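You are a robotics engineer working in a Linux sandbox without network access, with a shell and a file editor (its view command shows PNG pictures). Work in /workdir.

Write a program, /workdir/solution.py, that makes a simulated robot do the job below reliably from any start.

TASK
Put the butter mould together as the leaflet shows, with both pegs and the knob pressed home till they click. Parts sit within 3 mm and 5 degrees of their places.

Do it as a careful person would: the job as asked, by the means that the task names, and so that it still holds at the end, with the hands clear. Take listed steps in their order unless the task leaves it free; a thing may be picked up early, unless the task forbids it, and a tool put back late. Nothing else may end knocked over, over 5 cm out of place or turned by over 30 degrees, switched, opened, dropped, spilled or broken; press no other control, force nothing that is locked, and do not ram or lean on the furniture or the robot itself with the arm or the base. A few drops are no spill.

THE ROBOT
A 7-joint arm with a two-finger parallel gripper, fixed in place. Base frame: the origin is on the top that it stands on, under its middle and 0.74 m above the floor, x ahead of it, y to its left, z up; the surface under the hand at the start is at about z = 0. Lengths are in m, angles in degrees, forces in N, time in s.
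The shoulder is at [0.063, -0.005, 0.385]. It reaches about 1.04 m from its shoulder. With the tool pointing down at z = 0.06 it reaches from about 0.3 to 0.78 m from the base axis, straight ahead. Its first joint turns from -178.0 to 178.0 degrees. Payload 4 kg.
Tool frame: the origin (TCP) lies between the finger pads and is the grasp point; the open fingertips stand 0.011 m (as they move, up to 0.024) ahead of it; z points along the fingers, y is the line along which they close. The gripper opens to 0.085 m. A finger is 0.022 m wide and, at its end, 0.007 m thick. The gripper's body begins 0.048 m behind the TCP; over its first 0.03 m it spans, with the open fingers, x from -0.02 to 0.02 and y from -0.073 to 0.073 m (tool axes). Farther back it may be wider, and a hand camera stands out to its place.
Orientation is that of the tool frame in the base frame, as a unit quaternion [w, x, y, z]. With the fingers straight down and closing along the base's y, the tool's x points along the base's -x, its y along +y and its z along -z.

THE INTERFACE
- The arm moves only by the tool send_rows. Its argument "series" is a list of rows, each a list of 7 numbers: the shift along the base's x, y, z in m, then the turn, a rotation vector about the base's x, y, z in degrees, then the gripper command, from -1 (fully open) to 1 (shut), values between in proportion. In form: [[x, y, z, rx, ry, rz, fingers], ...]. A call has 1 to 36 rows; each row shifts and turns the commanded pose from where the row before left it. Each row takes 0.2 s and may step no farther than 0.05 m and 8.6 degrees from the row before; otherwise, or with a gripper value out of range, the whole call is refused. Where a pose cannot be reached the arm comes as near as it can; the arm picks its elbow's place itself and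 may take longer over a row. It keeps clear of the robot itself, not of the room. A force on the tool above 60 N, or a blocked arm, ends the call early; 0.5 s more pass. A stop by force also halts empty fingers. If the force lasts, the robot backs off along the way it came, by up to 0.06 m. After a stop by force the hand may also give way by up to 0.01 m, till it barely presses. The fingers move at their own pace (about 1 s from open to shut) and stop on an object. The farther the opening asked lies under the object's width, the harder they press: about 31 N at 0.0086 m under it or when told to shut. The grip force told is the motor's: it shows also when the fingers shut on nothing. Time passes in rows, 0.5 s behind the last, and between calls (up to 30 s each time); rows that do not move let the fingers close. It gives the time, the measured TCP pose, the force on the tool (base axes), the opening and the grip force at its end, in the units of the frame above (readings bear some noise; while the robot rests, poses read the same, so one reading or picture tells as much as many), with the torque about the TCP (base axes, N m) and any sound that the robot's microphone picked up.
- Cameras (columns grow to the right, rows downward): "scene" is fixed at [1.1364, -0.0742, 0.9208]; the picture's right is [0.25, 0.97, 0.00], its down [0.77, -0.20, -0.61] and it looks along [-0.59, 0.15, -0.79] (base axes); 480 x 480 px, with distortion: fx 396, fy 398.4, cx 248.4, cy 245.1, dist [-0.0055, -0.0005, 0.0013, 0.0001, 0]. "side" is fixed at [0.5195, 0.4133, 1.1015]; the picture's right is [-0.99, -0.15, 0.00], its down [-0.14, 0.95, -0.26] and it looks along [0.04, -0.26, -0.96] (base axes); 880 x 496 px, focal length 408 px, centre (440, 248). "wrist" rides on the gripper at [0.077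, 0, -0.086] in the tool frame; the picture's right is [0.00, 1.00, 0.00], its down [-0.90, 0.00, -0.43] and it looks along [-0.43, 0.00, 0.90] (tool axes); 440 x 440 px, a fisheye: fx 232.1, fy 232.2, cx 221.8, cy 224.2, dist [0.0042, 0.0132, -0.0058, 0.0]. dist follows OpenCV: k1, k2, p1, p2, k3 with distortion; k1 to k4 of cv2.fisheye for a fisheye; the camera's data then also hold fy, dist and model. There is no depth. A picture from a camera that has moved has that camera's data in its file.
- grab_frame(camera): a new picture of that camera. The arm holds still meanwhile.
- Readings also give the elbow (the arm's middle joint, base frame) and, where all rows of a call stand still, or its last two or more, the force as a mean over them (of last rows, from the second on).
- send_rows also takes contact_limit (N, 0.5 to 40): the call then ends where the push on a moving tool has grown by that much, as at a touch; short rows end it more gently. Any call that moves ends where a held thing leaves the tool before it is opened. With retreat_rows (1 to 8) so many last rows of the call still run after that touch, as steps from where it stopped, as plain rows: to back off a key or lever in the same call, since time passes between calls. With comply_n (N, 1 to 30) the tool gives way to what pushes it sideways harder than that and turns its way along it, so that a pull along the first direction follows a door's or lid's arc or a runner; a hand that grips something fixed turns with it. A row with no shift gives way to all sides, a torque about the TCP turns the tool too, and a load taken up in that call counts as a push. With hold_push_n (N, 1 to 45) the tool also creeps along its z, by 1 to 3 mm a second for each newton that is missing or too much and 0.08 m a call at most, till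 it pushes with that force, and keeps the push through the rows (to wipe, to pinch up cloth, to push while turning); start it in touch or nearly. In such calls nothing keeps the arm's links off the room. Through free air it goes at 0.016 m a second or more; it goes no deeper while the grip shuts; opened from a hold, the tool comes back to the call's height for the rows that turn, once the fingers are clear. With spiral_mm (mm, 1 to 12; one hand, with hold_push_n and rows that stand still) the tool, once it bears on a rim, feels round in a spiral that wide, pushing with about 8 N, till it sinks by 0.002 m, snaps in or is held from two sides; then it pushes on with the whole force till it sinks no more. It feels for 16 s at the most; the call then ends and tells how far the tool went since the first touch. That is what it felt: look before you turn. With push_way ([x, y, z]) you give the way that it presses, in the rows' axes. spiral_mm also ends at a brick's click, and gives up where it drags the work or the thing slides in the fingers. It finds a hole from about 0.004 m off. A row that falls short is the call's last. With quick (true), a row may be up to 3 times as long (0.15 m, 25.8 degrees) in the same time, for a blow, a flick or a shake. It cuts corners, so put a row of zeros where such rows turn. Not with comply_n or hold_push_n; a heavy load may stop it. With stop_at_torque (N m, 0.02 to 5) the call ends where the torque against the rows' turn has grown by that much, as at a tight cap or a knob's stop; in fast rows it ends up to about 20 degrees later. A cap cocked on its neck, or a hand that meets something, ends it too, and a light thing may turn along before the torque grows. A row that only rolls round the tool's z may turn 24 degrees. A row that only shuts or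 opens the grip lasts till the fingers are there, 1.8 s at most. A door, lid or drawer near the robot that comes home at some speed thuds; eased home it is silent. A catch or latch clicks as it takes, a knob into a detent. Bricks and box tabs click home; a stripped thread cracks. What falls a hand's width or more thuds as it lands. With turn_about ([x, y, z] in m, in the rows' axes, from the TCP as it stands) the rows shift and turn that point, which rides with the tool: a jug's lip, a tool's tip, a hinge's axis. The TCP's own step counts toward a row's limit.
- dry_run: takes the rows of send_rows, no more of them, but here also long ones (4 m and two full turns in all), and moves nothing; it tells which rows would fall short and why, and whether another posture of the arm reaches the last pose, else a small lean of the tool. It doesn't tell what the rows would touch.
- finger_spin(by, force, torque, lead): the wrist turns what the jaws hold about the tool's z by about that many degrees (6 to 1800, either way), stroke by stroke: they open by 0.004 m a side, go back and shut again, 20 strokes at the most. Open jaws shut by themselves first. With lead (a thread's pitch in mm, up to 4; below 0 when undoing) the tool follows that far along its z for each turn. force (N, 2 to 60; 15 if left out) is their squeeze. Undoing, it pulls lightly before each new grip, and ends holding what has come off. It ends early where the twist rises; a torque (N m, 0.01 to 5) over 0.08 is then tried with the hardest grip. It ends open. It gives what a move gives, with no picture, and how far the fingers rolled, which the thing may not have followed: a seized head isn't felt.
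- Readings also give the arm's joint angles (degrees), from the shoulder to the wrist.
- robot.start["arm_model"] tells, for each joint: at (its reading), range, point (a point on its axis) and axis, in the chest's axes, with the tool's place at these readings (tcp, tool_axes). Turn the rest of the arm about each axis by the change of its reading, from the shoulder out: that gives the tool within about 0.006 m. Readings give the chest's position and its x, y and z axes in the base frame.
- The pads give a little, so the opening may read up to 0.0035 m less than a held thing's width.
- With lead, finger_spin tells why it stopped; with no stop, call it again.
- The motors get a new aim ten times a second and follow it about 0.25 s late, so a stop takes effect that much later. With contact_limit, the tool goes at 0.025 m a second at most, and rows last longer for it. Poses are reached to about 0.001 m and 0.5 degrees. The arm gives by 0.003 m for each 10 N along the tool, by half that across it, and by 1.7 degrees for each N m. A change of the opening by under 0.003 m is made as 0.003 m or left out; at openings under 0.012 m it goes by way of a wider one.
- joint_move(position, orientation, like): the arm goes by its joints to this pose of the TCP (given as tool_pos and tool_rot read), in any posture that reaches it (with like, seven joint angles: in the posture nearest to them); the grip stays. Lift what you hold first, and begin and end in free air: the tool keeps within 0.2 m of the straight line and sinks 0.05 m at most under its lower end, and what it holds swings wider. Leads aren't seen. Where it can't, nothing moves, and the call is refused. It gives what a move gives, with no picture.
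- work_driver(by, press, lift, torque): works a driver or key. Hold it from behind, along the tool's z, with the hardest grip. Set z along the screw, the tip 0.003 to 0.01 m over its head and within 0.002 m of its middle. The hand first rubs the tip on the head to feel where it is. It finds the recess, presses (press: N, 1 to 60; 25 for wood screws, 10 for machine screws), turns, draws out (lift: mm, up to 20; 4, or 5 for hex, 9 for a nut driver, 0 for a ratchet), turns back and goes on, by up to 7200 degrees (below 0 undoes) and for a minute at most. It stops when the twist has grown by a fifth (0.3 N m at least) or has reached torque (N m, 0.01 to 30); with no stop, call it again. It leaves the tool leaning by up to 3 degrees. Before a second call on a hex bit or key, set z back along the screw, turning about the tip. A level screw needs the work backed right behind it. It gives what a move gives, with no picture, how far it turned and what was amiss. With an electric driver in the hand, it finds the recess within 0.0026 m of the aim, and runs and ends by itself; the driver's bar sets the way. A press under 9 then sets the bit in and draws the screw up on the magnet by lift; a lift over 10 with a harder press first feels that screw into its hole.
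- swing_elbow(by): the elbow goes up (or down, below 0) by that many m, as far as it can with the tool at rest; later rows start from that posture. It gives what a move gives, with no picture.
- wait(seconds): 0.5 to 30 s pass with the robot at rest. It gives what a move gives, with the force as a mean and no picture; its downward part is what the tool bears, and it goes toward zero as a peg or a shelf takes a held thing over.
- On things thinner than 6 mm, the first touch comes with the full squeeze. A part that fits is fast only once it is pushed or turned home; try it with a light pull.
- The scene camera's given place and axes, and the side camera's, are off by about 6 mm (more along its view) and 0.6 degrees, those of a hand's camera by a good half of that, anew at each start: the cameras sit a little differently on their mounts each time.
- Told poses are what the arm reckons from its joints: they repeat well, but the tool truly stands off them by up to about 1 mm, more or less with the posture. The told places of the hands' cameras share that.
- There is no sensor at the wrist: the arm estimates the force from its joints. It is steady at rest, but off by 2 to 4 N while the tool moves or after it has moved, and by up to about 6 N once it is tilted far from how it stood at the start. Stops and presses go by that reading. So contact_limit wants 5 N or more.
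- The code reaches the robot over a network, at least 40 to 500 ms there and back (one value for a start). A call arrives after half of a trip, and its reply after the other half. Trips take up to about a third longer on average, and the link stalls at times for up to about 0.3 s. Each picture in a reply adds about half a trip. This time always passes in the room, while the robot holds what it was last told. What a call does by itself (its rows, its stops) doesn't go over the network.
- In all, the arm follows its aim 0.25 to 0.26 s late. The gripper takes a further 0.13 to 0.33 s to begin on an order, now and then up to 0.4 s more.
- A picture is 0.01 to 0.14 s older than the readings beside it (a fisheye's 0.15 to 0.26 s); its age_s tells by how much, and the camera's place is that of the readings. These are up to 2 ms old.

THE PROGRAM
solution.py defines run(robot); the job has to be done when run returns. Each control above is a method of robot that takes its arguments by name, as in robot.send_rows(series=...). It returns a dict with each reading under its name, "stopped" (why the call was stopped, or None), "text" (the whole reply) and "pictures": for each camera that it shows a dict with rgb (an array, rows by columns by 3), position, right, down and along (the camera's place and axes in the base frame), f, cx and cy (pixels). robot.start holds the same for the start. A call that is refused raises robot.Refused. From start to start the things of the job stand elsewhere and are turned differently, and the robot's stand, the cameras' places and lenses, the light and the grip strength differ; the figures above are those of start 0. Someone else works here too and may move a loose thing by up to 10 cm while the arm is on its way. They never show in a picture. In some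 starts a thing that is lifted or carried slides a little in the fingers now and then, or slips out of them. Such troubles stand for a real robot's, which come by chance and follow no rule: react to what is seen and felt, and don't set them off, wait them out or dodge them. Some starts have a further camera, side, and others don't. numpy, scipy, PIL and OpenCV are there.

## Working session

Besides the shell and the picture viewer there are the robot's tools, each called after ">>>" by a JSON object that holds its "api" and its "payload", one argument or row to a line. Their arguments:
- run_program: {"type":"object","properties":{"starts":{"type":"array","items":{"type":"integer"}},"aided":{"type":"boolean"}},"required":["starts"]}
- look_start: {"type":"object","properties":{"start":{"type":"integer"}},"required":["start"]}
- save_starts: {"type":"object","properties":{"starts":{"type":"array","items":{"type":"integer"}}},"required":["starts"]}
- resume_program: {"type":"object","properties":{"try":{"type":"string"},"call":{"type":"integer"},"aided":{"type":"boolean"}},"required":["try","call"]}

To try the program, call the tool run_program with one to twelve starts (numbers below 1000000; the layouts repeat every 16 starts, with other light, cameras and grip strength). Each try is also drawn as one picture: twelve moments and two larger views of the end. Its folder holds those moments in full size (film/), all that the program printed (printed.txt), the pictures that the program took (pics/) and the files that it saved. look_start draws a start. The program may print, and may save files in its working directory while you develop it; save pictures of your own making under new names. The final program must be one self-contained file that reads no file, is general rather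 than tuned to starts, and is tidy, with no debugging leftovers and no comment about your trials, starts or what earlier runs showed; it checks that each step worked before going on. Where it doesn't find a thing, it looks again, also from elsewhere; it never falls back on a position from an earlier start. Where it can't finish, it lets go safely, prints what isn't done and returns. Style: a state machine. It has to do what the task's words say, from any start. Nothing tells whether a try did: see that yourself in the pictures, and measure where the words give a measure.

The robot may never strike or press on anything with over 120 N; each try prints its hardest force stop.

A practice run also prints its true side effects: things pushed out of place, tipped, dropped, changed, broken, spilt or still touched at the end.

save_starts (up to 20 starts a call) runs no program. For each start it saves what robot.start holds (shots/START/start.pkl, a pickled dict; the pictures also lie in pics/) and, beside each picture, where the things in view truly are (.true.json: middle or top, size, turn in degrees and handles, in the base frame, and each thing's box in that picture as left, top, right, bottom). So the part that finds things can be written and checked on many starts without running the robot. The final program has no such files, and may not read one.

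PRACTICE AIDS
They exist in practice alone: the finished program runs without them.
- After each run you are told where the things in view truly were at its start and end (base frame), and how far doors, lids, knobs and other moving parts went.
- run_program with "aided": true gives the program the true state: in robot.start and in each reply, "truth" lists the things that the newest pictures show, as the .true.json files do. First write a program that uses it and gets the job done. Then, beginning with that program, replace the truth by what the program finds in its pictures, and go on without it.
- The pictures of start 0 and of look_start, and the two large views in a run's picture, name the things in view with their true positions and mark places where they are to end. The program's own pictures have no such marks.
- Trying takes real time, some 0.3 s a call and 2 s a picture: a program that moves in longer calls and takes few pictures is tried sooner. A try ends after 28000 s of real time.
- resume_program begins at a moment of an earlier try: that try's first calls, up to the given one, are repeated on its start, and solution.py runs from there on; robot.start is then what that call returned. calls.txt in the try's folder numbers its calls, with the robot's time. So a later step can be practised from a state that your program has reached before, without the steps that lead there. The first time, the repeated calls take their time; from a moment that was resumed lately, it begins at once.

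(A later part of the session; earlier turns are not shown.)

```bash
cd /workdir; cat src/50_job.py
```

```text
# ---------------------------------------------------------------- the job

SURVEY = ((0.45, -45, 0.38), (0.52, -25, 0.38), (0.56, -5, 0.35), (0.45, 15, 0.33), (0.38, 40, 0.33), (0.36, 62, 0.33),
          (0.38, 84, 0.33))
PATIENCE = 10


class Job:
    """The state machine: each state is a method that does one thing, checks it, and gives the next state."""

    def __init__(self, robot):
        self.robot, self.arm = robot, Arm(robot)
        self.camera, self.world = Camera(), World()
        self.planner = Planner(self.world, self.arm.kinematics)
        self.eye = apply(inv(self.arm.measured), robot.start["pictures"]["wrist"]["position"])
        self.done, self.visits = 0, collections.Counter()
        self.step = self.part = self.plan = self.stance = None
        self.grip = self.seat = self.goal = None
        self.early, self.entry = 0.0, np.zeros(3)
        self.views, self.shunned = [], []
        self.misses, self.dropped = 0, False

    def run(self):
        state = self.survey
        while state:
            self.visits[state.__name__] += 1
            state = self.give_up() if self.visits[state.__name__] > PATIENCE else state()

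    # ---- looking

    def picture(self):
        shot = self.robot.grab_frame(camera="wrist")["pictures"]["wrist"]
        view = View(shot, self.camera, self.arm.measured, self.arm.width)
        return view if self.world.edges is None else self.world.screen(view)

    def vantage(self, p, distance, aside=0.0, yaw=0.0):
        """A free tool pose from which the camera sees p at about this distance, turned by `yaw` if it can be."""
        azimuth = heading(p - self.arm.kinematics.shoulder)
        options = []
        for more, swing, lean in itertools.product((0, 0.04, 0.08), (0, 45, -45, 90, -90), (0, 15, -15, 30)):
            R = tool_pose((0, 0, 0), azimuth + 180 + yaw + swing, lean)[:3, :3]
            T = pose(R, p - R @ (self.eye + (distance + more) * unit((-0.15, aside, 1))))
            options.append((self.arm.kinematics.strain(T) + more / 0.02 + abs(swing) / 45 + abs(lean) / 20, T))
        for cost, T in sorted(options, key=lambda option: option[0]):
            if np.isfinite(cost) and self.planner.clearance([T], SPAN) > 0.02:
                return T
        return None

    def look_from(self, poses):
        return [self.picture() for T in poses if T is not None and self.travel(T)]

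    def look_at(self, p, distance=0.19):
        """Two views of a spot, from either side; each new look at it is taken from somewhere else."""
        yaw = (0, 40, -40, 80, -80)[(self.visits["locate"] - 1) % 5]
        return self.look_from([self.vantage(p, distance, aside, yaw) for aside in (-0.28, 0.28)])

    def look_round(self):
        """Views of the whole table, from a little elsewhere each time."""
        by = (0, 1, -1)[(self.visits["survey"] + self.visits["search"] - 1) % 3]
        return self.look_from([self.arm.kinematics.outward(radius + 0.05 * by, azimuth + 8 * by, height)
                               for radius, azimuth, height in SURVEY])

    def sight_part(self, view):
        """Finds how the part sits in the fingers, from this view and those since it last slid; tells whether it slid."""
        kind, down, view = self.part.kind, -view.tool[2, :3], view.from_hand()
        pads = shift(z=fingertip(self.plan.width) - 10 * MM) @ spin(Y, heading((down[2], down[0])))
        seat = slid_to(view, kind, self.seat, pads, doubt=self.misses > 0 and not self.views)
        if seat is not None:
            self.seat, self.views = seat, []
        self.views = self.views[-3:] + [view]
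        steady = spread(0.25, 0.15, 0.15, 0.15, 0.2, 0.3) / len(self.views) ** 0.5
        self.grip = inv(fit(kind.shape, self.seat, self.views, [], pads, steady, (3, 3, 2.5, 2.5))[0])
        self.part.T = self.arm.measured @ inv(self.grip)
        return seat is not None

    def sight_hole(self, view):
        """Where the yoke's hole for the peg is, counted from its proper place."""
        yoke = self.world.mould.T @ next(step.T for step in STEPS if step.kind is YOKE)
        T, support = max((fit(YOKE.shape, yoke @ spin(Z, degrees), [view], [self.part], yoke,
                              spread(1, 1, 0.05, 0.02, 0.02, 1), (6, 5, 4, 3, 2.5, 2.5)) for degrees in (0, 2, -2)),
                         key=lambda found: found[1])
        hole = np.r_[self.step.T[:2, 3], 12 * MM]
        return (apply(T, hole) - apply(yoke, hole)) * (1, 1, 0) * (support > 0.35)

    # ---- moving

    def holding(self):
        return self.grip is not None and -5 * MM < self.arm.width - self.plan.width < 4 * MM

    def travel(self, T):
        """Takes the hand, with what it holds, to T by a safe way."""
        arm = self.arm
        points, but = hand(round(arm.width / MM))[1][::2], []
        if self.grip is not None:
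            points, but = np.r_[points, apply(inv(self.grip), self.part.kind.skin[::3])], [self.part]
        if arm.kinematics.solve(T) is None:
            return False
        up, postures, over = self.planner.route(arm.aim, arm.joints, T, points, *but)
        there = apart(arm.aim, up)[0] < 2 * MM or arm.line(up, 0.025)
        for q in postures:
            there = there and arm.swing(over if q is postures[-1] else arm.kinematics.forward(q), q)
        return there and arm.follow([T] if postures else [over, T], 0.025)

    def hover(self, height):
        """The tool pose that holds the part this high over its place."""
        return self.world.mould.T @ shift(z=height) @ self.goal @ self.grip

    def height(self):
        """How high over its place the held part stands."""
        return self.arm.measured[2, 3] - self.hover(0)[2, 3]

    def lower(self, height, aside):
        """Lets the part down, this far to one side of its place, till it is at the height or meets something."""
        self.arm.line(moved(self.hover(self.height()), aside), 1.6 * MM)
        self.arm.line(moved(self.hover(height), aside), 1.6 * MM, contact_limit=8)
        return self.height()

    def thread(self, height, aside, enough):
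        """Lowers a round part, and tries round about till it is low enough."""
        hops = ring(1.3, 0, 6) if self.misses % 2 == 0 else ring(2.5, 0, 8)
        reached = self.lower(height, aside)
        for hop in hops * MM:
            if reached < enough or not self.holding():
                break
            self.arm.rise(2.5 * MM)
            reached = self.lower(height, aside + hop)
        return reached < enough

    def let_go(self, opening):
        arm = self.arm
        self.part.T = arm.measured @ inv(self.grip)
        arm.jaws(opening)
        self.grip = None
        arm.line(arm.aim @ shift(z=-BACK), 8 * MM)
        arm.jaws(SPAN)

    # ---- states

    def survey(self):
        """Looks over the table and finds the mould and the parts."""
        arm, world, camera = self.arm, self.world, self.camera
        arm.rise(max(0.4 - arm.aim[2, 3], 0), 0.02)
        views = self.look_round()
        if len(views) < 3:
            return self.survey
        camera.learn_colour(views)
        chart = Chart(views, world.LOW, world.HIGH, 6 * MM)
        world.learn_table(chart)
        world.find(world.leaflet, chart)
        views = [world.screen(view) for view in views]
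        world.find(world.mould, world.chart(views))
        if world.mould.T is None:
            return self.survey
        world.mould.T = calibrate(camera, BASE.shape, world.mould.T, views)
        chart = world.chart(views)
        world.find_boards(chart)
        for part in world.loose:
            world.find(part, chart)
        return self.calibrate

    def calibrate(self):
        """Looks at the base from all round, to learn just where it stands and how the camera sits on the hand."""
        mould, mount = self.world.mould, self.camera.mount
        views = self.look_from([self.vantage(mould.middle, 0.2, 0, yaw) for yaw in (-120, -40, 40, 120)])
        T = calibrate(self.camera, BASE.shape, mould.T, views)
        steady = spread(0.3, 0.3, 0.1, 0.05, 0.05, 0.2)
        if len(views) > 2 and min(fit(BASE.shape, T, [view], [], T, steady, (3, 3))[1] for view in views) > 0.4:
            mould.T = T
            return self.begin_step
        self.camera.mount = mount
        return self.calibrate if self.world.sight_mould(views[-1:]) else self.survey

    def begin_step(self):
        if self.done == len(STEPS):
            return self.finish
        self.visits.clear()
        self.step, self.shunned, self.dropped = STEPS[self.done], [], False
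        return self.choose

    def choose(self):
        self.part = min((part for part in self.world.loose if part.kind is self.step.kind),
                        key=lambda part: np.inf if part.T is None else np.linalg.norm(part.middle[:2]))
        return self.search if self.part.T is None else self.locate

    def locate(self):
        """Takes a close look at the part and at what lies round it."""
        world, part, spot = self.world, self.part, self.part.middle
        views = self.look_at(spot)
        if not views or not world.track(part, views, closely=True, anyhow=self.dropped):
            part.T = None
            return self.search
        if np.linalg.norm(part.middle - spot) > 0.04:
            return self.locate
        if part.kind is self.step.kind and world.mould.distance(part.middle) < 0.04:
            world.sight_mould(views)
            if self.in_place(part.T):
                return self.press if len(self.step.clicks) and not self.visits["press"] else self.end_step
        for other in world.loose:
            if other is not part and other.T is not None and other.distance(part.middle) < part.kind.radius + 0.04:
                world.track(other, views)
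        return self.plan_grip

    def in_place(self, T):
        distance, degrees = self.world.astray(self.step, T)
        return distance < 2.4 * MM and degrees < (1.5 if self.step.kind is YOKE else 4)

    def search(self):
        """Looks over the whole table for the parts that are not where they were."""
        world, views = self.world, self.look_round()
        if views:
            chart = world.chart(views)
            for part in world.loose:
                if part.T is not None and world.judge(part.kind, part.T, views, (7, 6, 5, 4, 3, 3), but=[part])[0] < 0.6:
                    part.T = None
            for part in world.loose:
                if part.T is None:
                    world.find(part, chart, anyhow=part is self.part and (self.dropped or self.visits["search"] > 1))
        return self.choose

    def plan_grip(self):
        self.plan = self.planner.fetch(self.part, self.step, shunned=self.shunned)
        return self.approach if self.plan else self.make_room

    def make_room(self):
        """Turns to the neighbour that is most in the way of a part that can't be taken."""
        world, part = self.world, self.part
        near = [other for other in world.loose
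                if other is not part and other.T is not None and other.distance(part.middle) < part.kind.radius + 0.04]
        for other in sorted(near, key=lambda other: other.distance(apply(part.T, part.kind.skin)).min()):
            if self.visits["make_room"] > 1 and self.planner.fetch(other, self.step):
                self.part = other
                break
        return self.locate

    def approach(self):
        """Brings the hand before the part, and makes sure that the part is still there."""
        world, part, plan = self.world, self.part, self.plan
        if not self.travel(plan.tool @ shift(z=-BACK)):
            self.shunned.append(plan.grip)
            return self.locate
        view = self.picture()
        score, T = world.judge(part.kind, part.T, [view], (5, 4, 3, 3), leeway=0.3, but=[part])
        if score < 0.8 or np.linalg.norm(apply(T, part.kind.middle) - part.middle) > 3.5 * MM:
            self.shunned += [plan.grip] * (self.visits["approach"] > 1)
            return self.locate
        others = [other for other in world.near(part.middle, part.kind.radius + 0.08, part) if other.kind.colour != "slate"]
        T = fit(part.kind.shape, part.T, [view], others, frame_at(part.middle), spread(1, 1, 0.03, 0.02, 0.02, 1),
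                (4, 3, 2.5, 2.5))[0]
        self.plan, part.T = plan._replace(tool=T @ inv(part.T) @ plan.tool), T
        return self.grasp

    def grasp(self):
        arm, plan = self.arm, self.plan
        arm.jaws(plan.opening)
        there = arm.line(plan.tool @ shift(z=-0.045)) and arm.line(plan.tool, 3 * MM, contact_limit=8)
        if there or np.linalg.norm(arm.measured[:3, 3] - plan.tool[:3, 3]) < 1.5 * MM:
            arm.jaws(0)
            self.grip = plan.grip
            if self.holding():
                return self.lift
            self.grip = None
            arm.jaws(plan.opening)
        self.shunned.append(plan.grip)
        arm.line(plan.tool @ shift(z=-BACK), 8 * MM)
        arm.jaws(SPAN)
        return self.locate

    def lift(self):
        arm = self.arm
        self.views, self.seat, self.misses = [], inv(self.grip), 0
        if not (arm.rise(0.024, 4 * MM) and arm.rise(0.05) and self.holding()):
            return self.recover
        self.sight_part(self.picture())
        return self.carry

    def carry(self):
        """Takes the part to high over its place, if the grip will do there."""
        planner, mould, step = self.planner, self.world.mould, self.step
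        if self.part.kind is not step.kind or not self.plan.direct:
            return self.lay_down
        self.stance = planner.put(self.part, self.grip, self.plan.width, *planner.goal_poses(step))
        if self.stance.tool is None:
            return self.lay_down
        release = inv(mould.T) @ self.stance.tool @ inv(self.grip)
        self.early = apply(release, step.kind.middle)[2] - apply(step.T, step.kind.middle)[2]
        self.goal = shift(z=-self.early) @ release
        overhead = mould.kind.corners[:, 2].max() - step.T[2, 3]
        return self.align if self.travel(self.hover(max(step.depth + 0.045, overhead + 0.02))) else self.recover

    def align(self):
        """Comes down over the place by stages, looking each time at the part in the fingers and at the mould."""
        arm, world, step = self.arm, self.world, self.step
        for above in (0.025, 0.009, 0.004):
            if not self.holding():
                return self.recover
            view, before = self.picture(), world.mould.T
            slid = self.sight_part(view)
            if not world.sight_mould([view]):
                return self.seek_mould
            if slid or apart(before, world.mould.T)[0] > 8 * MM:
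                return self.carry
            if step.kind is PEG and above > 0.005:
                self.entry = self.sight_hole(view)
            if not arm.line(self.hover(step.depth + above), 8 * MM):
                return self.recover
        return self.insert

    def seek_mould(self):
        """Looks for the mould from high above, with the part in the hand."""
        world = self.world
        views = self.look_from([self.vantage(world.mould.middle, 0.3, aside, 40 * self.visits["seek_mould"] - 60)
                                for aside in (-0.3, 0.3)])
        if not self.holding():
            return self.recover
        for view in views:
            view.clear &= ~view.silhouette(self.part.kind.shape.pieces, view.tool @ inv(self.grip), 3)
        self.part.T = self.arm.measured @ inv(self.grip)
        return self.carry if views and world.sight_mould(views) else self.seek_mould

    def insert(self):
        """Lets the part down into its place, feeling for the way where it catches."""
        arm, step, centre = self.arm, self.step, np.zeros(3)
        arm.clicked = False
        bottom = self.early or -3 * MM
        enough = max(self.early, {PEG: 12 * MM, KNOB: 6 * MM}.get(step.kind, 0)) + 2.5 * MM
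        if step.kind is PEG:
            inside = (self.thread(step.depth - 8 * MM, self.entry, step.depth - 6 * MM)
                      and self.thread(bottom, centre, enough))
        elif step.kind.round:
            inside = self.thread(bottom, centre, enough)
        else:
            if self.lower(bottom, centre) > enough and self.holding():
                arm.push_down(10, spiral_mm=3)
                if enough < self.height() < step.depth - 3 * MM:
                    self.lower(bottom, centre)
            inside = self.height() < enough
        if not self.holding():
            return self.recover
        if inside:
            return self.release
        self.misses, self.views = self.misses + 1, []
        arm.rise(step.depth + 0.04 - self.height(), 5 * MM)
        return self.align if self.misses < 3 else self.lay_down

    def release(self):
        """Centres a part that has play in its place, and lets go."""
        if self.step.kind in (PLUNGER, YOKE):
            height = min(self.height(), 0.5 * MM) + 0.5 * MM
            for _ in range(2):
                self.arm.line(self.hover(height), 1 * MM)
        self.let_go(self.stance.opening)
        return self.press if len(self.step.clicks) else self.check

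    def press(self):
        """Presses the part home with the shut fingertips, harder and harder till it clicks."""
        arm, step, mould = self.arm, self.step, self.world.mould
        top = apply(mould.T @ step.T, (0, 0, step.kind.corners[:, 2].max() + fingertip(0)))
        tools = [tool_pose(top, heading(mould.T[:3, 0]) + yaw) for yaw in range(0, 360, 30)]
        tool = min(tools, key=lambda T: arm.kinematics.strain(T) + crowding(self.planner.clearance([T], 0, self.part))
                   + 0.002 * angle(T[:3, 0], arm.aim[:3, 0]))
        if not self.travel(moved(tool, 0.05 * Z)):
            return self.press
        arm.jaws(0)
        arm.line(moved(tool, 0.022 * Z))
        arm.line(moved(tool, -0.03 * Z), 1.5 * MM, contact_limit=20)
        for force in (30, 45, 45):
            if not arm.clicked:
                arm.push_down(force)
        arm.rise(0.05, 8 * MM)
        arm.jaws(SPAN)
        return self.check

    def check(self):
        """Looks whether the part sits in its place; in doubt it is looked at more closely."""
        world, step, part = self.world, self.step, self.part
        view = self.picture()
        world.sight_mould([view])
        goal = world.mould.T @ step.T
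        T, support = fit(step.kind.shape, goal, [view], [world.mould], frame_at(apply(goal, step.kind.middle)),
                         spread(1, 1, 0.5, 0.7, 0.7, 1), (6, 5, 4, 3, 2.5, 2.5))
        part.T = T
        if len(step.clicks) and not self.arm.clicked and self.visits["press"] < 2:
            return self.press
        if self.arm.clicked or support > 0.4 and self.in_place(T):
            return self.end_step
        self.dropped = True
        return self.locate

    def end_step(self):
        self.world.build_in(self.part, self.step)
        self.done += 1
        return self.begin_step

    def lay_down(self):
        """Lays the part on a free spot of the table, to take it up anew or to have it out of the way."""
        arm = self.arm
        stance = self.planner.lay_down(self.part, self.grip, self.plan.width, self.step)
        if stance.tool is None:
            return self.give_up
        if not (self.travel(moved(stance.tool, 0.03 * Z)) and self.holding()):
            return self.recover
        arm.line(moved(stance.tool, -3 * MM * Z), 2 * MM, contact_limit=6)
        self.let_go(stance.opening)
        self.dropped = True
        return self.locate if self.part.kind is self.step.kind else self.choose

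    def recover(self):
        """Goes on after a move that fell short, or looks for a part that has left the fingers."""
        arm, part = self.arm, self.part
        if not self.holding() or self.visits["recover"] > 1:
            arm.jaws(0)
        if self.holding():
            arm.rise(0.02)
            return self.carry if self.visits["recover"] < 3 else self.lay_down
        part.T = arm.measured @ inv(self.grip)
        part.T = moved(part.T, (0.015 - part.middle[2]) * Z)
        self.grip, self.dropped = None, True
        arm.rise(0.05)
        arm.jaws(SPAN)
        return self.locate

    def finish(self):
        self.arm.rise(0.08)
        print("The butter mould is put together.")

    def give_up(self):
        """Sets down what the hand holds, clears the hand, and tells what is left to do."""
        arm = self.arm
        if self.holding():
            stance = self.planner.lay_down(self.part, self.grip, self.plan.width, self.step)
            if stance.tool is not None:
                self.travel(moved(stance.tool, 0.03 * Z))
            arm.rise(-arm.aim[2, 3], 4 * MM, contact_limit=6)
            self.let_go(self.plan.opening)
        arm.rise(0.08)
        print("Not done:", ", ".join(step.kind.name for step in STEPS[self.done:]))


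def run(robot):
    Job(robot).run()
```

```bash
cd /workdir; cat dev_tail.py dev.py ov.py t11.py lg.sh; ls runs; ls runs/015_start11 | head -40
```

```text
# ================= development hooks (not part of the final program)
import pickle as _pk, time as _time, os as _os, traceback as _tb
np.set_printoptions(precision=2, suppress=True, linewidth=220)
_LOG = []
_KINDS = {k.name: k for k in (BASE, LONG_SIDE, SHORT_END, BLOCK, PLUNGER, YOKE, COLLAR, PEG, KNOB, LEAFLET, RACK, BOARD)}
_TRUE = {'long side': 'long side', 'short end': 'short end', 'carved block': 'carved block', 'plunger': 'plunger', 'yoke': 'yoke', 'collar': 'stop collar', 'peg': 'yoke peg', 'knob': 'plunger knob'}
def _draw(v, items, sc=2):
    im = cv2.resize(np.clip(v.image[..., ::-1], 0, 255).astype(np.uint8), None, fx=sc, fy=sc, interpolation=cv2.INTER_CUBIC)
    for th in items:
        l, n = visible_contour(v, th.kind.shape, th.T, [o for o in items if o is not th])
        for p in (v.project(apply(th.T, l)) + .5) * sc - .5:
            cv2.circle(im, (int(p[0] * 16), int(p[1] * 16)), 8, (0, 0, 255), -1, cv2.LINE_AA, 4)
    return im
def _d(T):
    d = pose_step(T); return np.r_[d[:3] * 1e3, np.degrees(d[3:])]
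_run0, _init0 = Job.run, Job.__init__
def _init(self, robot):
    self.resumed = None
    if robot.start['time_s'] > 0.5:
        self.resumed = st = _pk.loads(_RESUME)
        robot.start = dict(robot.start, **{k: st['start'][k] for k in ('arm_model', 'chest position', 'pictures')})
    _init0(self, robot)
    if self.resumed:
        w = self.world; self.eye = st['eye']; self.camera.__dict__.update(st['camera']); w.edges, w.rim = st['edges'], st['rim']
        w.mould.T, w.leaflet.T, w.boards[0].T, w.boards[1].T = st['fixed']
        for step in STEPS[:st['done']]: w.build_in([p for p in w.loose if p.kind is step.kind][0], step)
        self.done = st['done']; w.loose = [Thing(_KINDS[n], T) for n, T in st['loose']]
Job.__init__ = _init
def _run(self):
    log = open('log.txt', 'w'); shots = []; robot = self.robot; world = self.world
    def say(*a): print(*a, file=log, flush=True)
    send0, pic0, sp0, sm0, tr0, sh0, lo0, ip0 = self.arm.send, self.picture, self.sight_part, world.sight_mould, world.track, self.sight_hole, self.lower, self.in_place
    def send(series, **o):
        send0(series, **o); r = self.arm.reading
        extra = [l for l in r['text'].split('\n') if l and not l.startswith(('time_s', 'tool_', 'contact_', 'torque', 'gripper_', 'grasp_', 'joint a', 'elbow', 'chest', 'truth', 'mean force', 'joints allow', 'stopped in row'))]
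        if r['stopped'] or extra or 'hold_push_n' in o or not self.arm.arrived(self.arm.aim) or (len(series) == 1 and self.arm.grip == 1):
            say('    send', len(series), {k: v for k, v in o.items() if k != 'push_way'}, 't%.0f' % r['time_s'], 'z%.1f' % (r['tool_pos'][2] * 1e3), 'off', (self.arm.measured[:3, 3] - self.arm.aim[:3, 3]).round(4) * 1e3, 'F', np.array(r['contact_force']), 'w%.1f' % (r['gripper_width'] * 1e3), 'STOP ' + str(r['stopped']).replace('the force on the tool changed by as much as was asked', 'touch').replace('stopped in ', '').split('; the comm')[0][:120] if r['stopped'] else '', ' | '.join(extra)[:300])
    g0 = robot.grab_frame; truth = [None]
    class R:
        Refused = robot.Refused
        def grab_frame(_, **k):
            r = g0(**k); t = r.get('truth'); truth[0] = t['things'] if isinstance(t, dict) else t; return r
    self.robot = R()
    def true_of(th):
        c = [t for t in truth[0] or [] if t['name'] == _TRUE.get(th.kind.name)]
        if not c or th.T is None: return ''
        t = min(c, key=lambda t: np.linalg.norm(t['centre'] - th.middle))
        return 'TRUE-est %s tilt %s/%.1f yaw %s/%.1f' % (((t['centre'] - th.middle) * 1e3).round(1), t.get('tilt'), angle(th.T[:3, 2], Z), t['yaw'], heading(th.T[:3, 0]))
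    def picture():
        v = pic0(); v.truth = truth[0]; shots.append(v); return v
    def sight_part(view):
        ok = sp0(view); say('    part', 'SLID' if ok else '', _d(inv(self.grip) @ self.plan.grip).round(1), true_of(self.part)); return ok
    def sight_mould(views):
        T = world.mould.T; ok = sm0(views); d = _d(inv(T) @ world.mould.T)[[0, 1, 2, 5]]
        if not ok or np.abs(d).max() > 0.7: say('    mould', ok, d)
        return ok
    def sight_hole(view):
        e = sh0(view); say('    hole', e[:2] * 1e3); return e
    def lower(h, aside):
        r = lo0(h, aside); say('    lowered', aside[:2] * 1e3, 'to %.1f: %.1f' % (h * 1e3, r * 1e3)); return r
    def in_place(T):
        ok = ip0(T); a = world.astray(self.step, T); say('    in_place', ok, '%.1f mm %.1f deg' % (a[0] * 1e3, a[1]), true_of(Thing(self.step.kind, world.mould.T @ self.step.T))); return ok
    def track(th, *a, **k):
        m = th.middle; s = tr0(th, *a, **k)
        if th is self.part or not s or np.linalg.norm(th.middle - m) > 0.005: say('    track', th.kind.name, s, (th.middle * 1e3).round(0), 'by', ((th.middle - m) * 1e3).round(0), true_of(th) or 'tilt %.1f' % angle(th.T[:3, 2], Z))
        return s
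    self.arm.send, self.picture, self.sight_part, world.sight_mould, world.track, self.sight_hole, self.lower, self.in_place = send, picture, sight_part, sight_mould, track, sight_hole, lower, in_place
    sw0 = self.arm.swing
    def swing(T, q):
        ok = sw0(T, q)
        if not ok or np.abs(self.arm.joints - q).max() > 15: say('    swing', ok, q.round(0), self.arm.joints, self.arm.reading['stopped'], 'w%.1f' % (self.arm.width * 1e3))
        return ok
    self.arm.swing = swing
    count = [0]; trail = []
    def wrapped(name):
        f = getattr(self, name)
        def g():
            t0 = _time.process_time()
            say(name, self.part.kind.name if self.part else '', 't%.1f' % self.arm.reading['time_s'], 'pic', count[0])
            if name == 'begin_step':
                trail.append('|')
                _pk.dump(dict(start={k: (robot.start[k] if k != 'pictures' else {'wrist': {'position': robot.start[k]['wrist']['position']}}) for k in ('arm_model', 'chest position', 'pictures')}, eye=self.eye, camera=self.camera.__dict__, edges=world.edges, rim=world.rim, fixed=[t.T for t in (world.mould, world.leaflet, *world.boards)], done=self.done, loose=[(p.kind.name, p.T) for p in world.loose], time=self.arm.reading['time_s']), open('state%02d.pkl' % self.done, 'wb'))
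            elif self.visits[name] > 1 and name in ('survey', 'calibrate', 'locate', 'align', 'insert', 'press') or name in ('search', 'recover', 'lay_down', 'give_up', 'seek_mould', 'make_room'): trail.append(name)
            try: nxt = f()
            finally:
                for v in shots:
                    items = world.things()
                    if self.grip is not None: items = [t for t in items if t is not self.part] + [Thing(self.part.kind, v.tool @ inv(self.grip))]
                    _LOG.append(dict(n=count[0], state=name, jpg=cv2.imencode('.png', v.raw)[1], told=v.told, focal=v.focal, centre=v.centre, dist=v.dist, tool=v.tool, opening=v.opening, mount=self.camera.mount, table=self.camera.table, grip=self.grip, plan_grip=self.plan and self.plan.grip, width=self.plan and self.plan.width, part=self.part and self.part.kind.name, placed=self.done, things=[(t.kind.name, t.T) for t in items], truth=v.truth, edges=world.edges, rim=world.rim))
                    count[0] += 1
                del shots[:]
            if name == 'plan_grip' and self.plan: say('    plan %.1f' % self.plan.cost, 'direct', self.plan.direct, 'w%.0f open %.0f' % (self.plan.width * 1e3, self.plan.opening * 1e3), 'tilt %.0f' % angle(self.plan.tool[:3, 2], -Z), 'tcp', (self.plan.grip[:3, 3] * 1e3).round(0))
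            if name == 'carry' and self.stance and self.stance.tool is not None: say('    stance %.1f tilt %.0f early %.0f' % (self.stance.cost, angle(self.stance.tool[:3, 2], -Z), self.early * 1e3))
            if name == 'calibrate': say('    mount', _d(self.camera.mount), 'missing', [t.kind.name for t in [world.leaflet, *world.boards, *world.loose] if t.T is None])
            if name == 'insert' and self.grip is not None: say('    at', _d(inv(world.mould.T @ self.goal) @ self.arm.measured @ inv(self.grip)).round(1))
            say('    cpu %.1f' % (_time.process_time() - t0)) if _time.process_time() - t0 > 6 else None
            if len(trail) > _TRAIL and name != 'give_up': return self.give_up
            return nxt
        g.__name__ = name
        return g
    for name in _STATES: setattr(self, name, wrapped(name))
    if self.resumed: self.survey = self.begin_step
    try: _run0(self)
    except Exception: say(_tb.format_exc()); print(_tb.format_exc()[-600:])
    finally:
        _pk.dump(_LOG, open('log.pkl', 'wb')); print(' '.join(trail), 't%.0f' % self.arm.reading['time_s'])
Job.run = _run
_v0 = View.__init__
def _vi(self, picture, camera, tool, opening):
    _v0(self, picture, camera, tool, opening); self.raw = np.asarray(picture['rgb'], np.uint8); self.opening = opening
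View.__init__ = _vi
_names = [n for n in Job.__dict__ if not n.startswith('_')]
_STATES = [n for n in _names[_names.index('survey'):] if n not in ('in_place',)]
_TRAIL = 36
import pickle,glob,re,numpy as np
def surveys():
    out={}
    for f in sorted(glob.glob('/workdir/runs/01[012]_start*/survey.pkl')):
        n=int(re.search(r'start(\d+)',f).group(1)); s,o=pickle.load(open(f,'rb'))
        tr=[]
        for t in [s['truth']]+[x[4] for x in o]:
            for th in (t['things'] if isinstance(t,dict) else t or []):
                if not any(u['name']==th['name'] and np.linalg.norm(np.array(u['centre'])-th['centre'])<.005 for u in tr): tr.append(th)
        out[n%16]=(s,o,tr)
    return out
from core import *
NAMES={'butter mould base':BASE,'long side':LONG_SIDE,'short end':SHORT_END,'carved block':BLOCK,'plunger':PLUNGER,'yoke':YOKE,'stop collar':COLLAR,'yoke peg':PEG,'plunger knob':KNOB,'leaflet':LEAFLET,'slotted board':RACK,'butter board':BOARD}
def true_pose(t):
    k=NAMES[t['name']]; R=turn(Z,t['yaw'])
    mid=k.middle if k is not RACK else np.array([0,0,.009])
    return pose(R,np.array(t['centre'])-R@mid)
def draw(v,items,sc=3,colour=(0,0,255)):
    im=cv2.resize(np.clip(v.image[...,::-1],0,255).astype(np.uint8),None,fx=sc,fy=sc,interpolation=cv2.INTER_CUBIC)
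    for th in items:
        if th.T is None: continue
        l,n=visible_contour(v,th.kind.shape,th.T,[o for o in items if o is not th and o.T is not None])
        for p in (v.project(apply(th.T,l))+.5)*sc-.5: cv2.circle(im,(int(p[0]*16),int(p[1]*16)),11,colour,-1,cv2.LINE_AA,4)
    return im
def survey_views(o,cam):
    V=[View(x[1],cam,x[2],x[3]) for x in o if x[0]!='scene']; cam.learn_colour(V); return V
KINDS={k.name:k for k in (BASE,LONG_SIDE,SHORT_END,BLOCK,PLUNGER,YOKE,COLLAR,PEG,KNOB,LEAFLET,RACK,BOARD)}
def load(run):
    L=pickle.load(open(glob.glob('/workdir/runs/%s/log.pkl'%run)[-1],'rb'))
    for e in L:
        if 'jpg' in e: e['image']=cv2.imdecode(e.pop('jpg'),1)
    return L
def things_of(e):
    out=[]
    for n,T in e['things']:
        k=KINDS.get(n)
        if k is None:
            sh=copy.deepcopy(BASE.shape)
            for st in STEPS[:e['placed']]: sh.add(st.kind.shape,st.T)
            k=Kind('mould',sh,'wood',flips=[Z],dyed=PLINTH)
        out.append(Thing(k,T))
    return out
def view_of(e,cam=None):
    if cam is None:
        cam=Camera(); cam.mount=e['mount']; cam.table=e['table']; cam.margin=5
    T=e['told']
    return View(dict(rgb=e['image'],right=T[:3,0],down=T[:3,1],along=T[:3,2],position=T[:3,3],f=e['focal'][0],fy=e['focal'][1],cx=e['centre'][0],cy=e['centre'][1],dist=e['dist']),cam,e['tool'],e['opening'])
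def dd(T):
    d=pose_step(T); return np.r_[d[:3]*1e3,np.degrees(d[3:])]
def mould_of(e): return [T for n,T in e['things'] if n in('base','mould')][0]
np.set_printoptions(precision=2,suppress=True,linewidth=200)
from dev import *
import sys,tools
L=load(sys.argv[1]); ims=[]
for n in sys.argv[2:]:
    e=L[int(n)]; v=view_of(e); im=draw(v,[t for t in things_of(e) if np.linalg.norm(t.middle-v.eye)<.6],3)[:960,120:1200]
    cv2.putText(im,'%s %s'%(n,e['state']),(5,40),0,1.3,(255,255,0),2); ims.append(cv2.resize(im,None,fx=(.5 if len(sys.argv)>6 else .7),fy=(.5 if len(sys.argv)>6 else .7),interpolation=cv2.INTER_AREA))
tools.sheet(ims,min(len(ims),2 if len(ims)<=4 else 3),'/workdir/v/ov.jpg',1)
from dev import *
import tools,sys
L=load(sys.argv[1]); ims=[]
for n in map(int,sys.argv[2:]):
    e=L[n]; v=view_of(e); k=KINDS[e['part']]
    vv=view_of(e); vv.image=e['image'].astype(np.float32)
    im=draw(vv,[Thing(k,e['tool']@inv(e['plan_grip']))],4)
    raw=draw(vv,[],4)
    c=(v.project(apply(e['tool']@inv(e['plan_grip']),k.middle))*4).astype(int)
    h=260 if k.round else 420
    crop=lambda I: cv2.getRectSubPix(I,(2*h,2*h),(float(c[0]),float(c[1])))
    im=crop(im); cv2.putText(im,str(n),(5,25),0,1,(255,255,0),2)
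    ims+=[cv2.resize(im,(520,520),interpolation=cv2.INTER_AREA)]
tools.sheet(ims,3,'/workdir/v/a.jpg',1)
sed -e 's/array//g; s/  */ /g; s/\[ /[/g; s/ \]/]/g' runs/$1/log.txt | grep -v -E "^(plan_grip|release|grasp|choose|begin_step|end_step)" | sed -n "${2:-1},${3:-9999}p" | cut -c1-${4:-220}
002_start5
003_start0
004_start0
005_start0
006_start0
006_start15
008_start3
009_start3
010_start0
011_start17
011_start18
011_start19
011_start20
011_start21
011_start22
011_start23
011_start24
012_start25
012_start26
012_start27
012_start28
012_start29
012_start30
012_start31
013_start11
014_start11
015_start0
015_start1
015_start11
015_start15
calls.txt
film
film.png
log.pkl
log.txt
pics
printed.txt
solution.py
state00.pkl
state01.pkl
state02.pkl
state03.pkl
state04.pkl
state05.pkl
state06.pkl
state07.pkl
state08.pkl
state09.pkl
state10.pkl
state11.pkl
```

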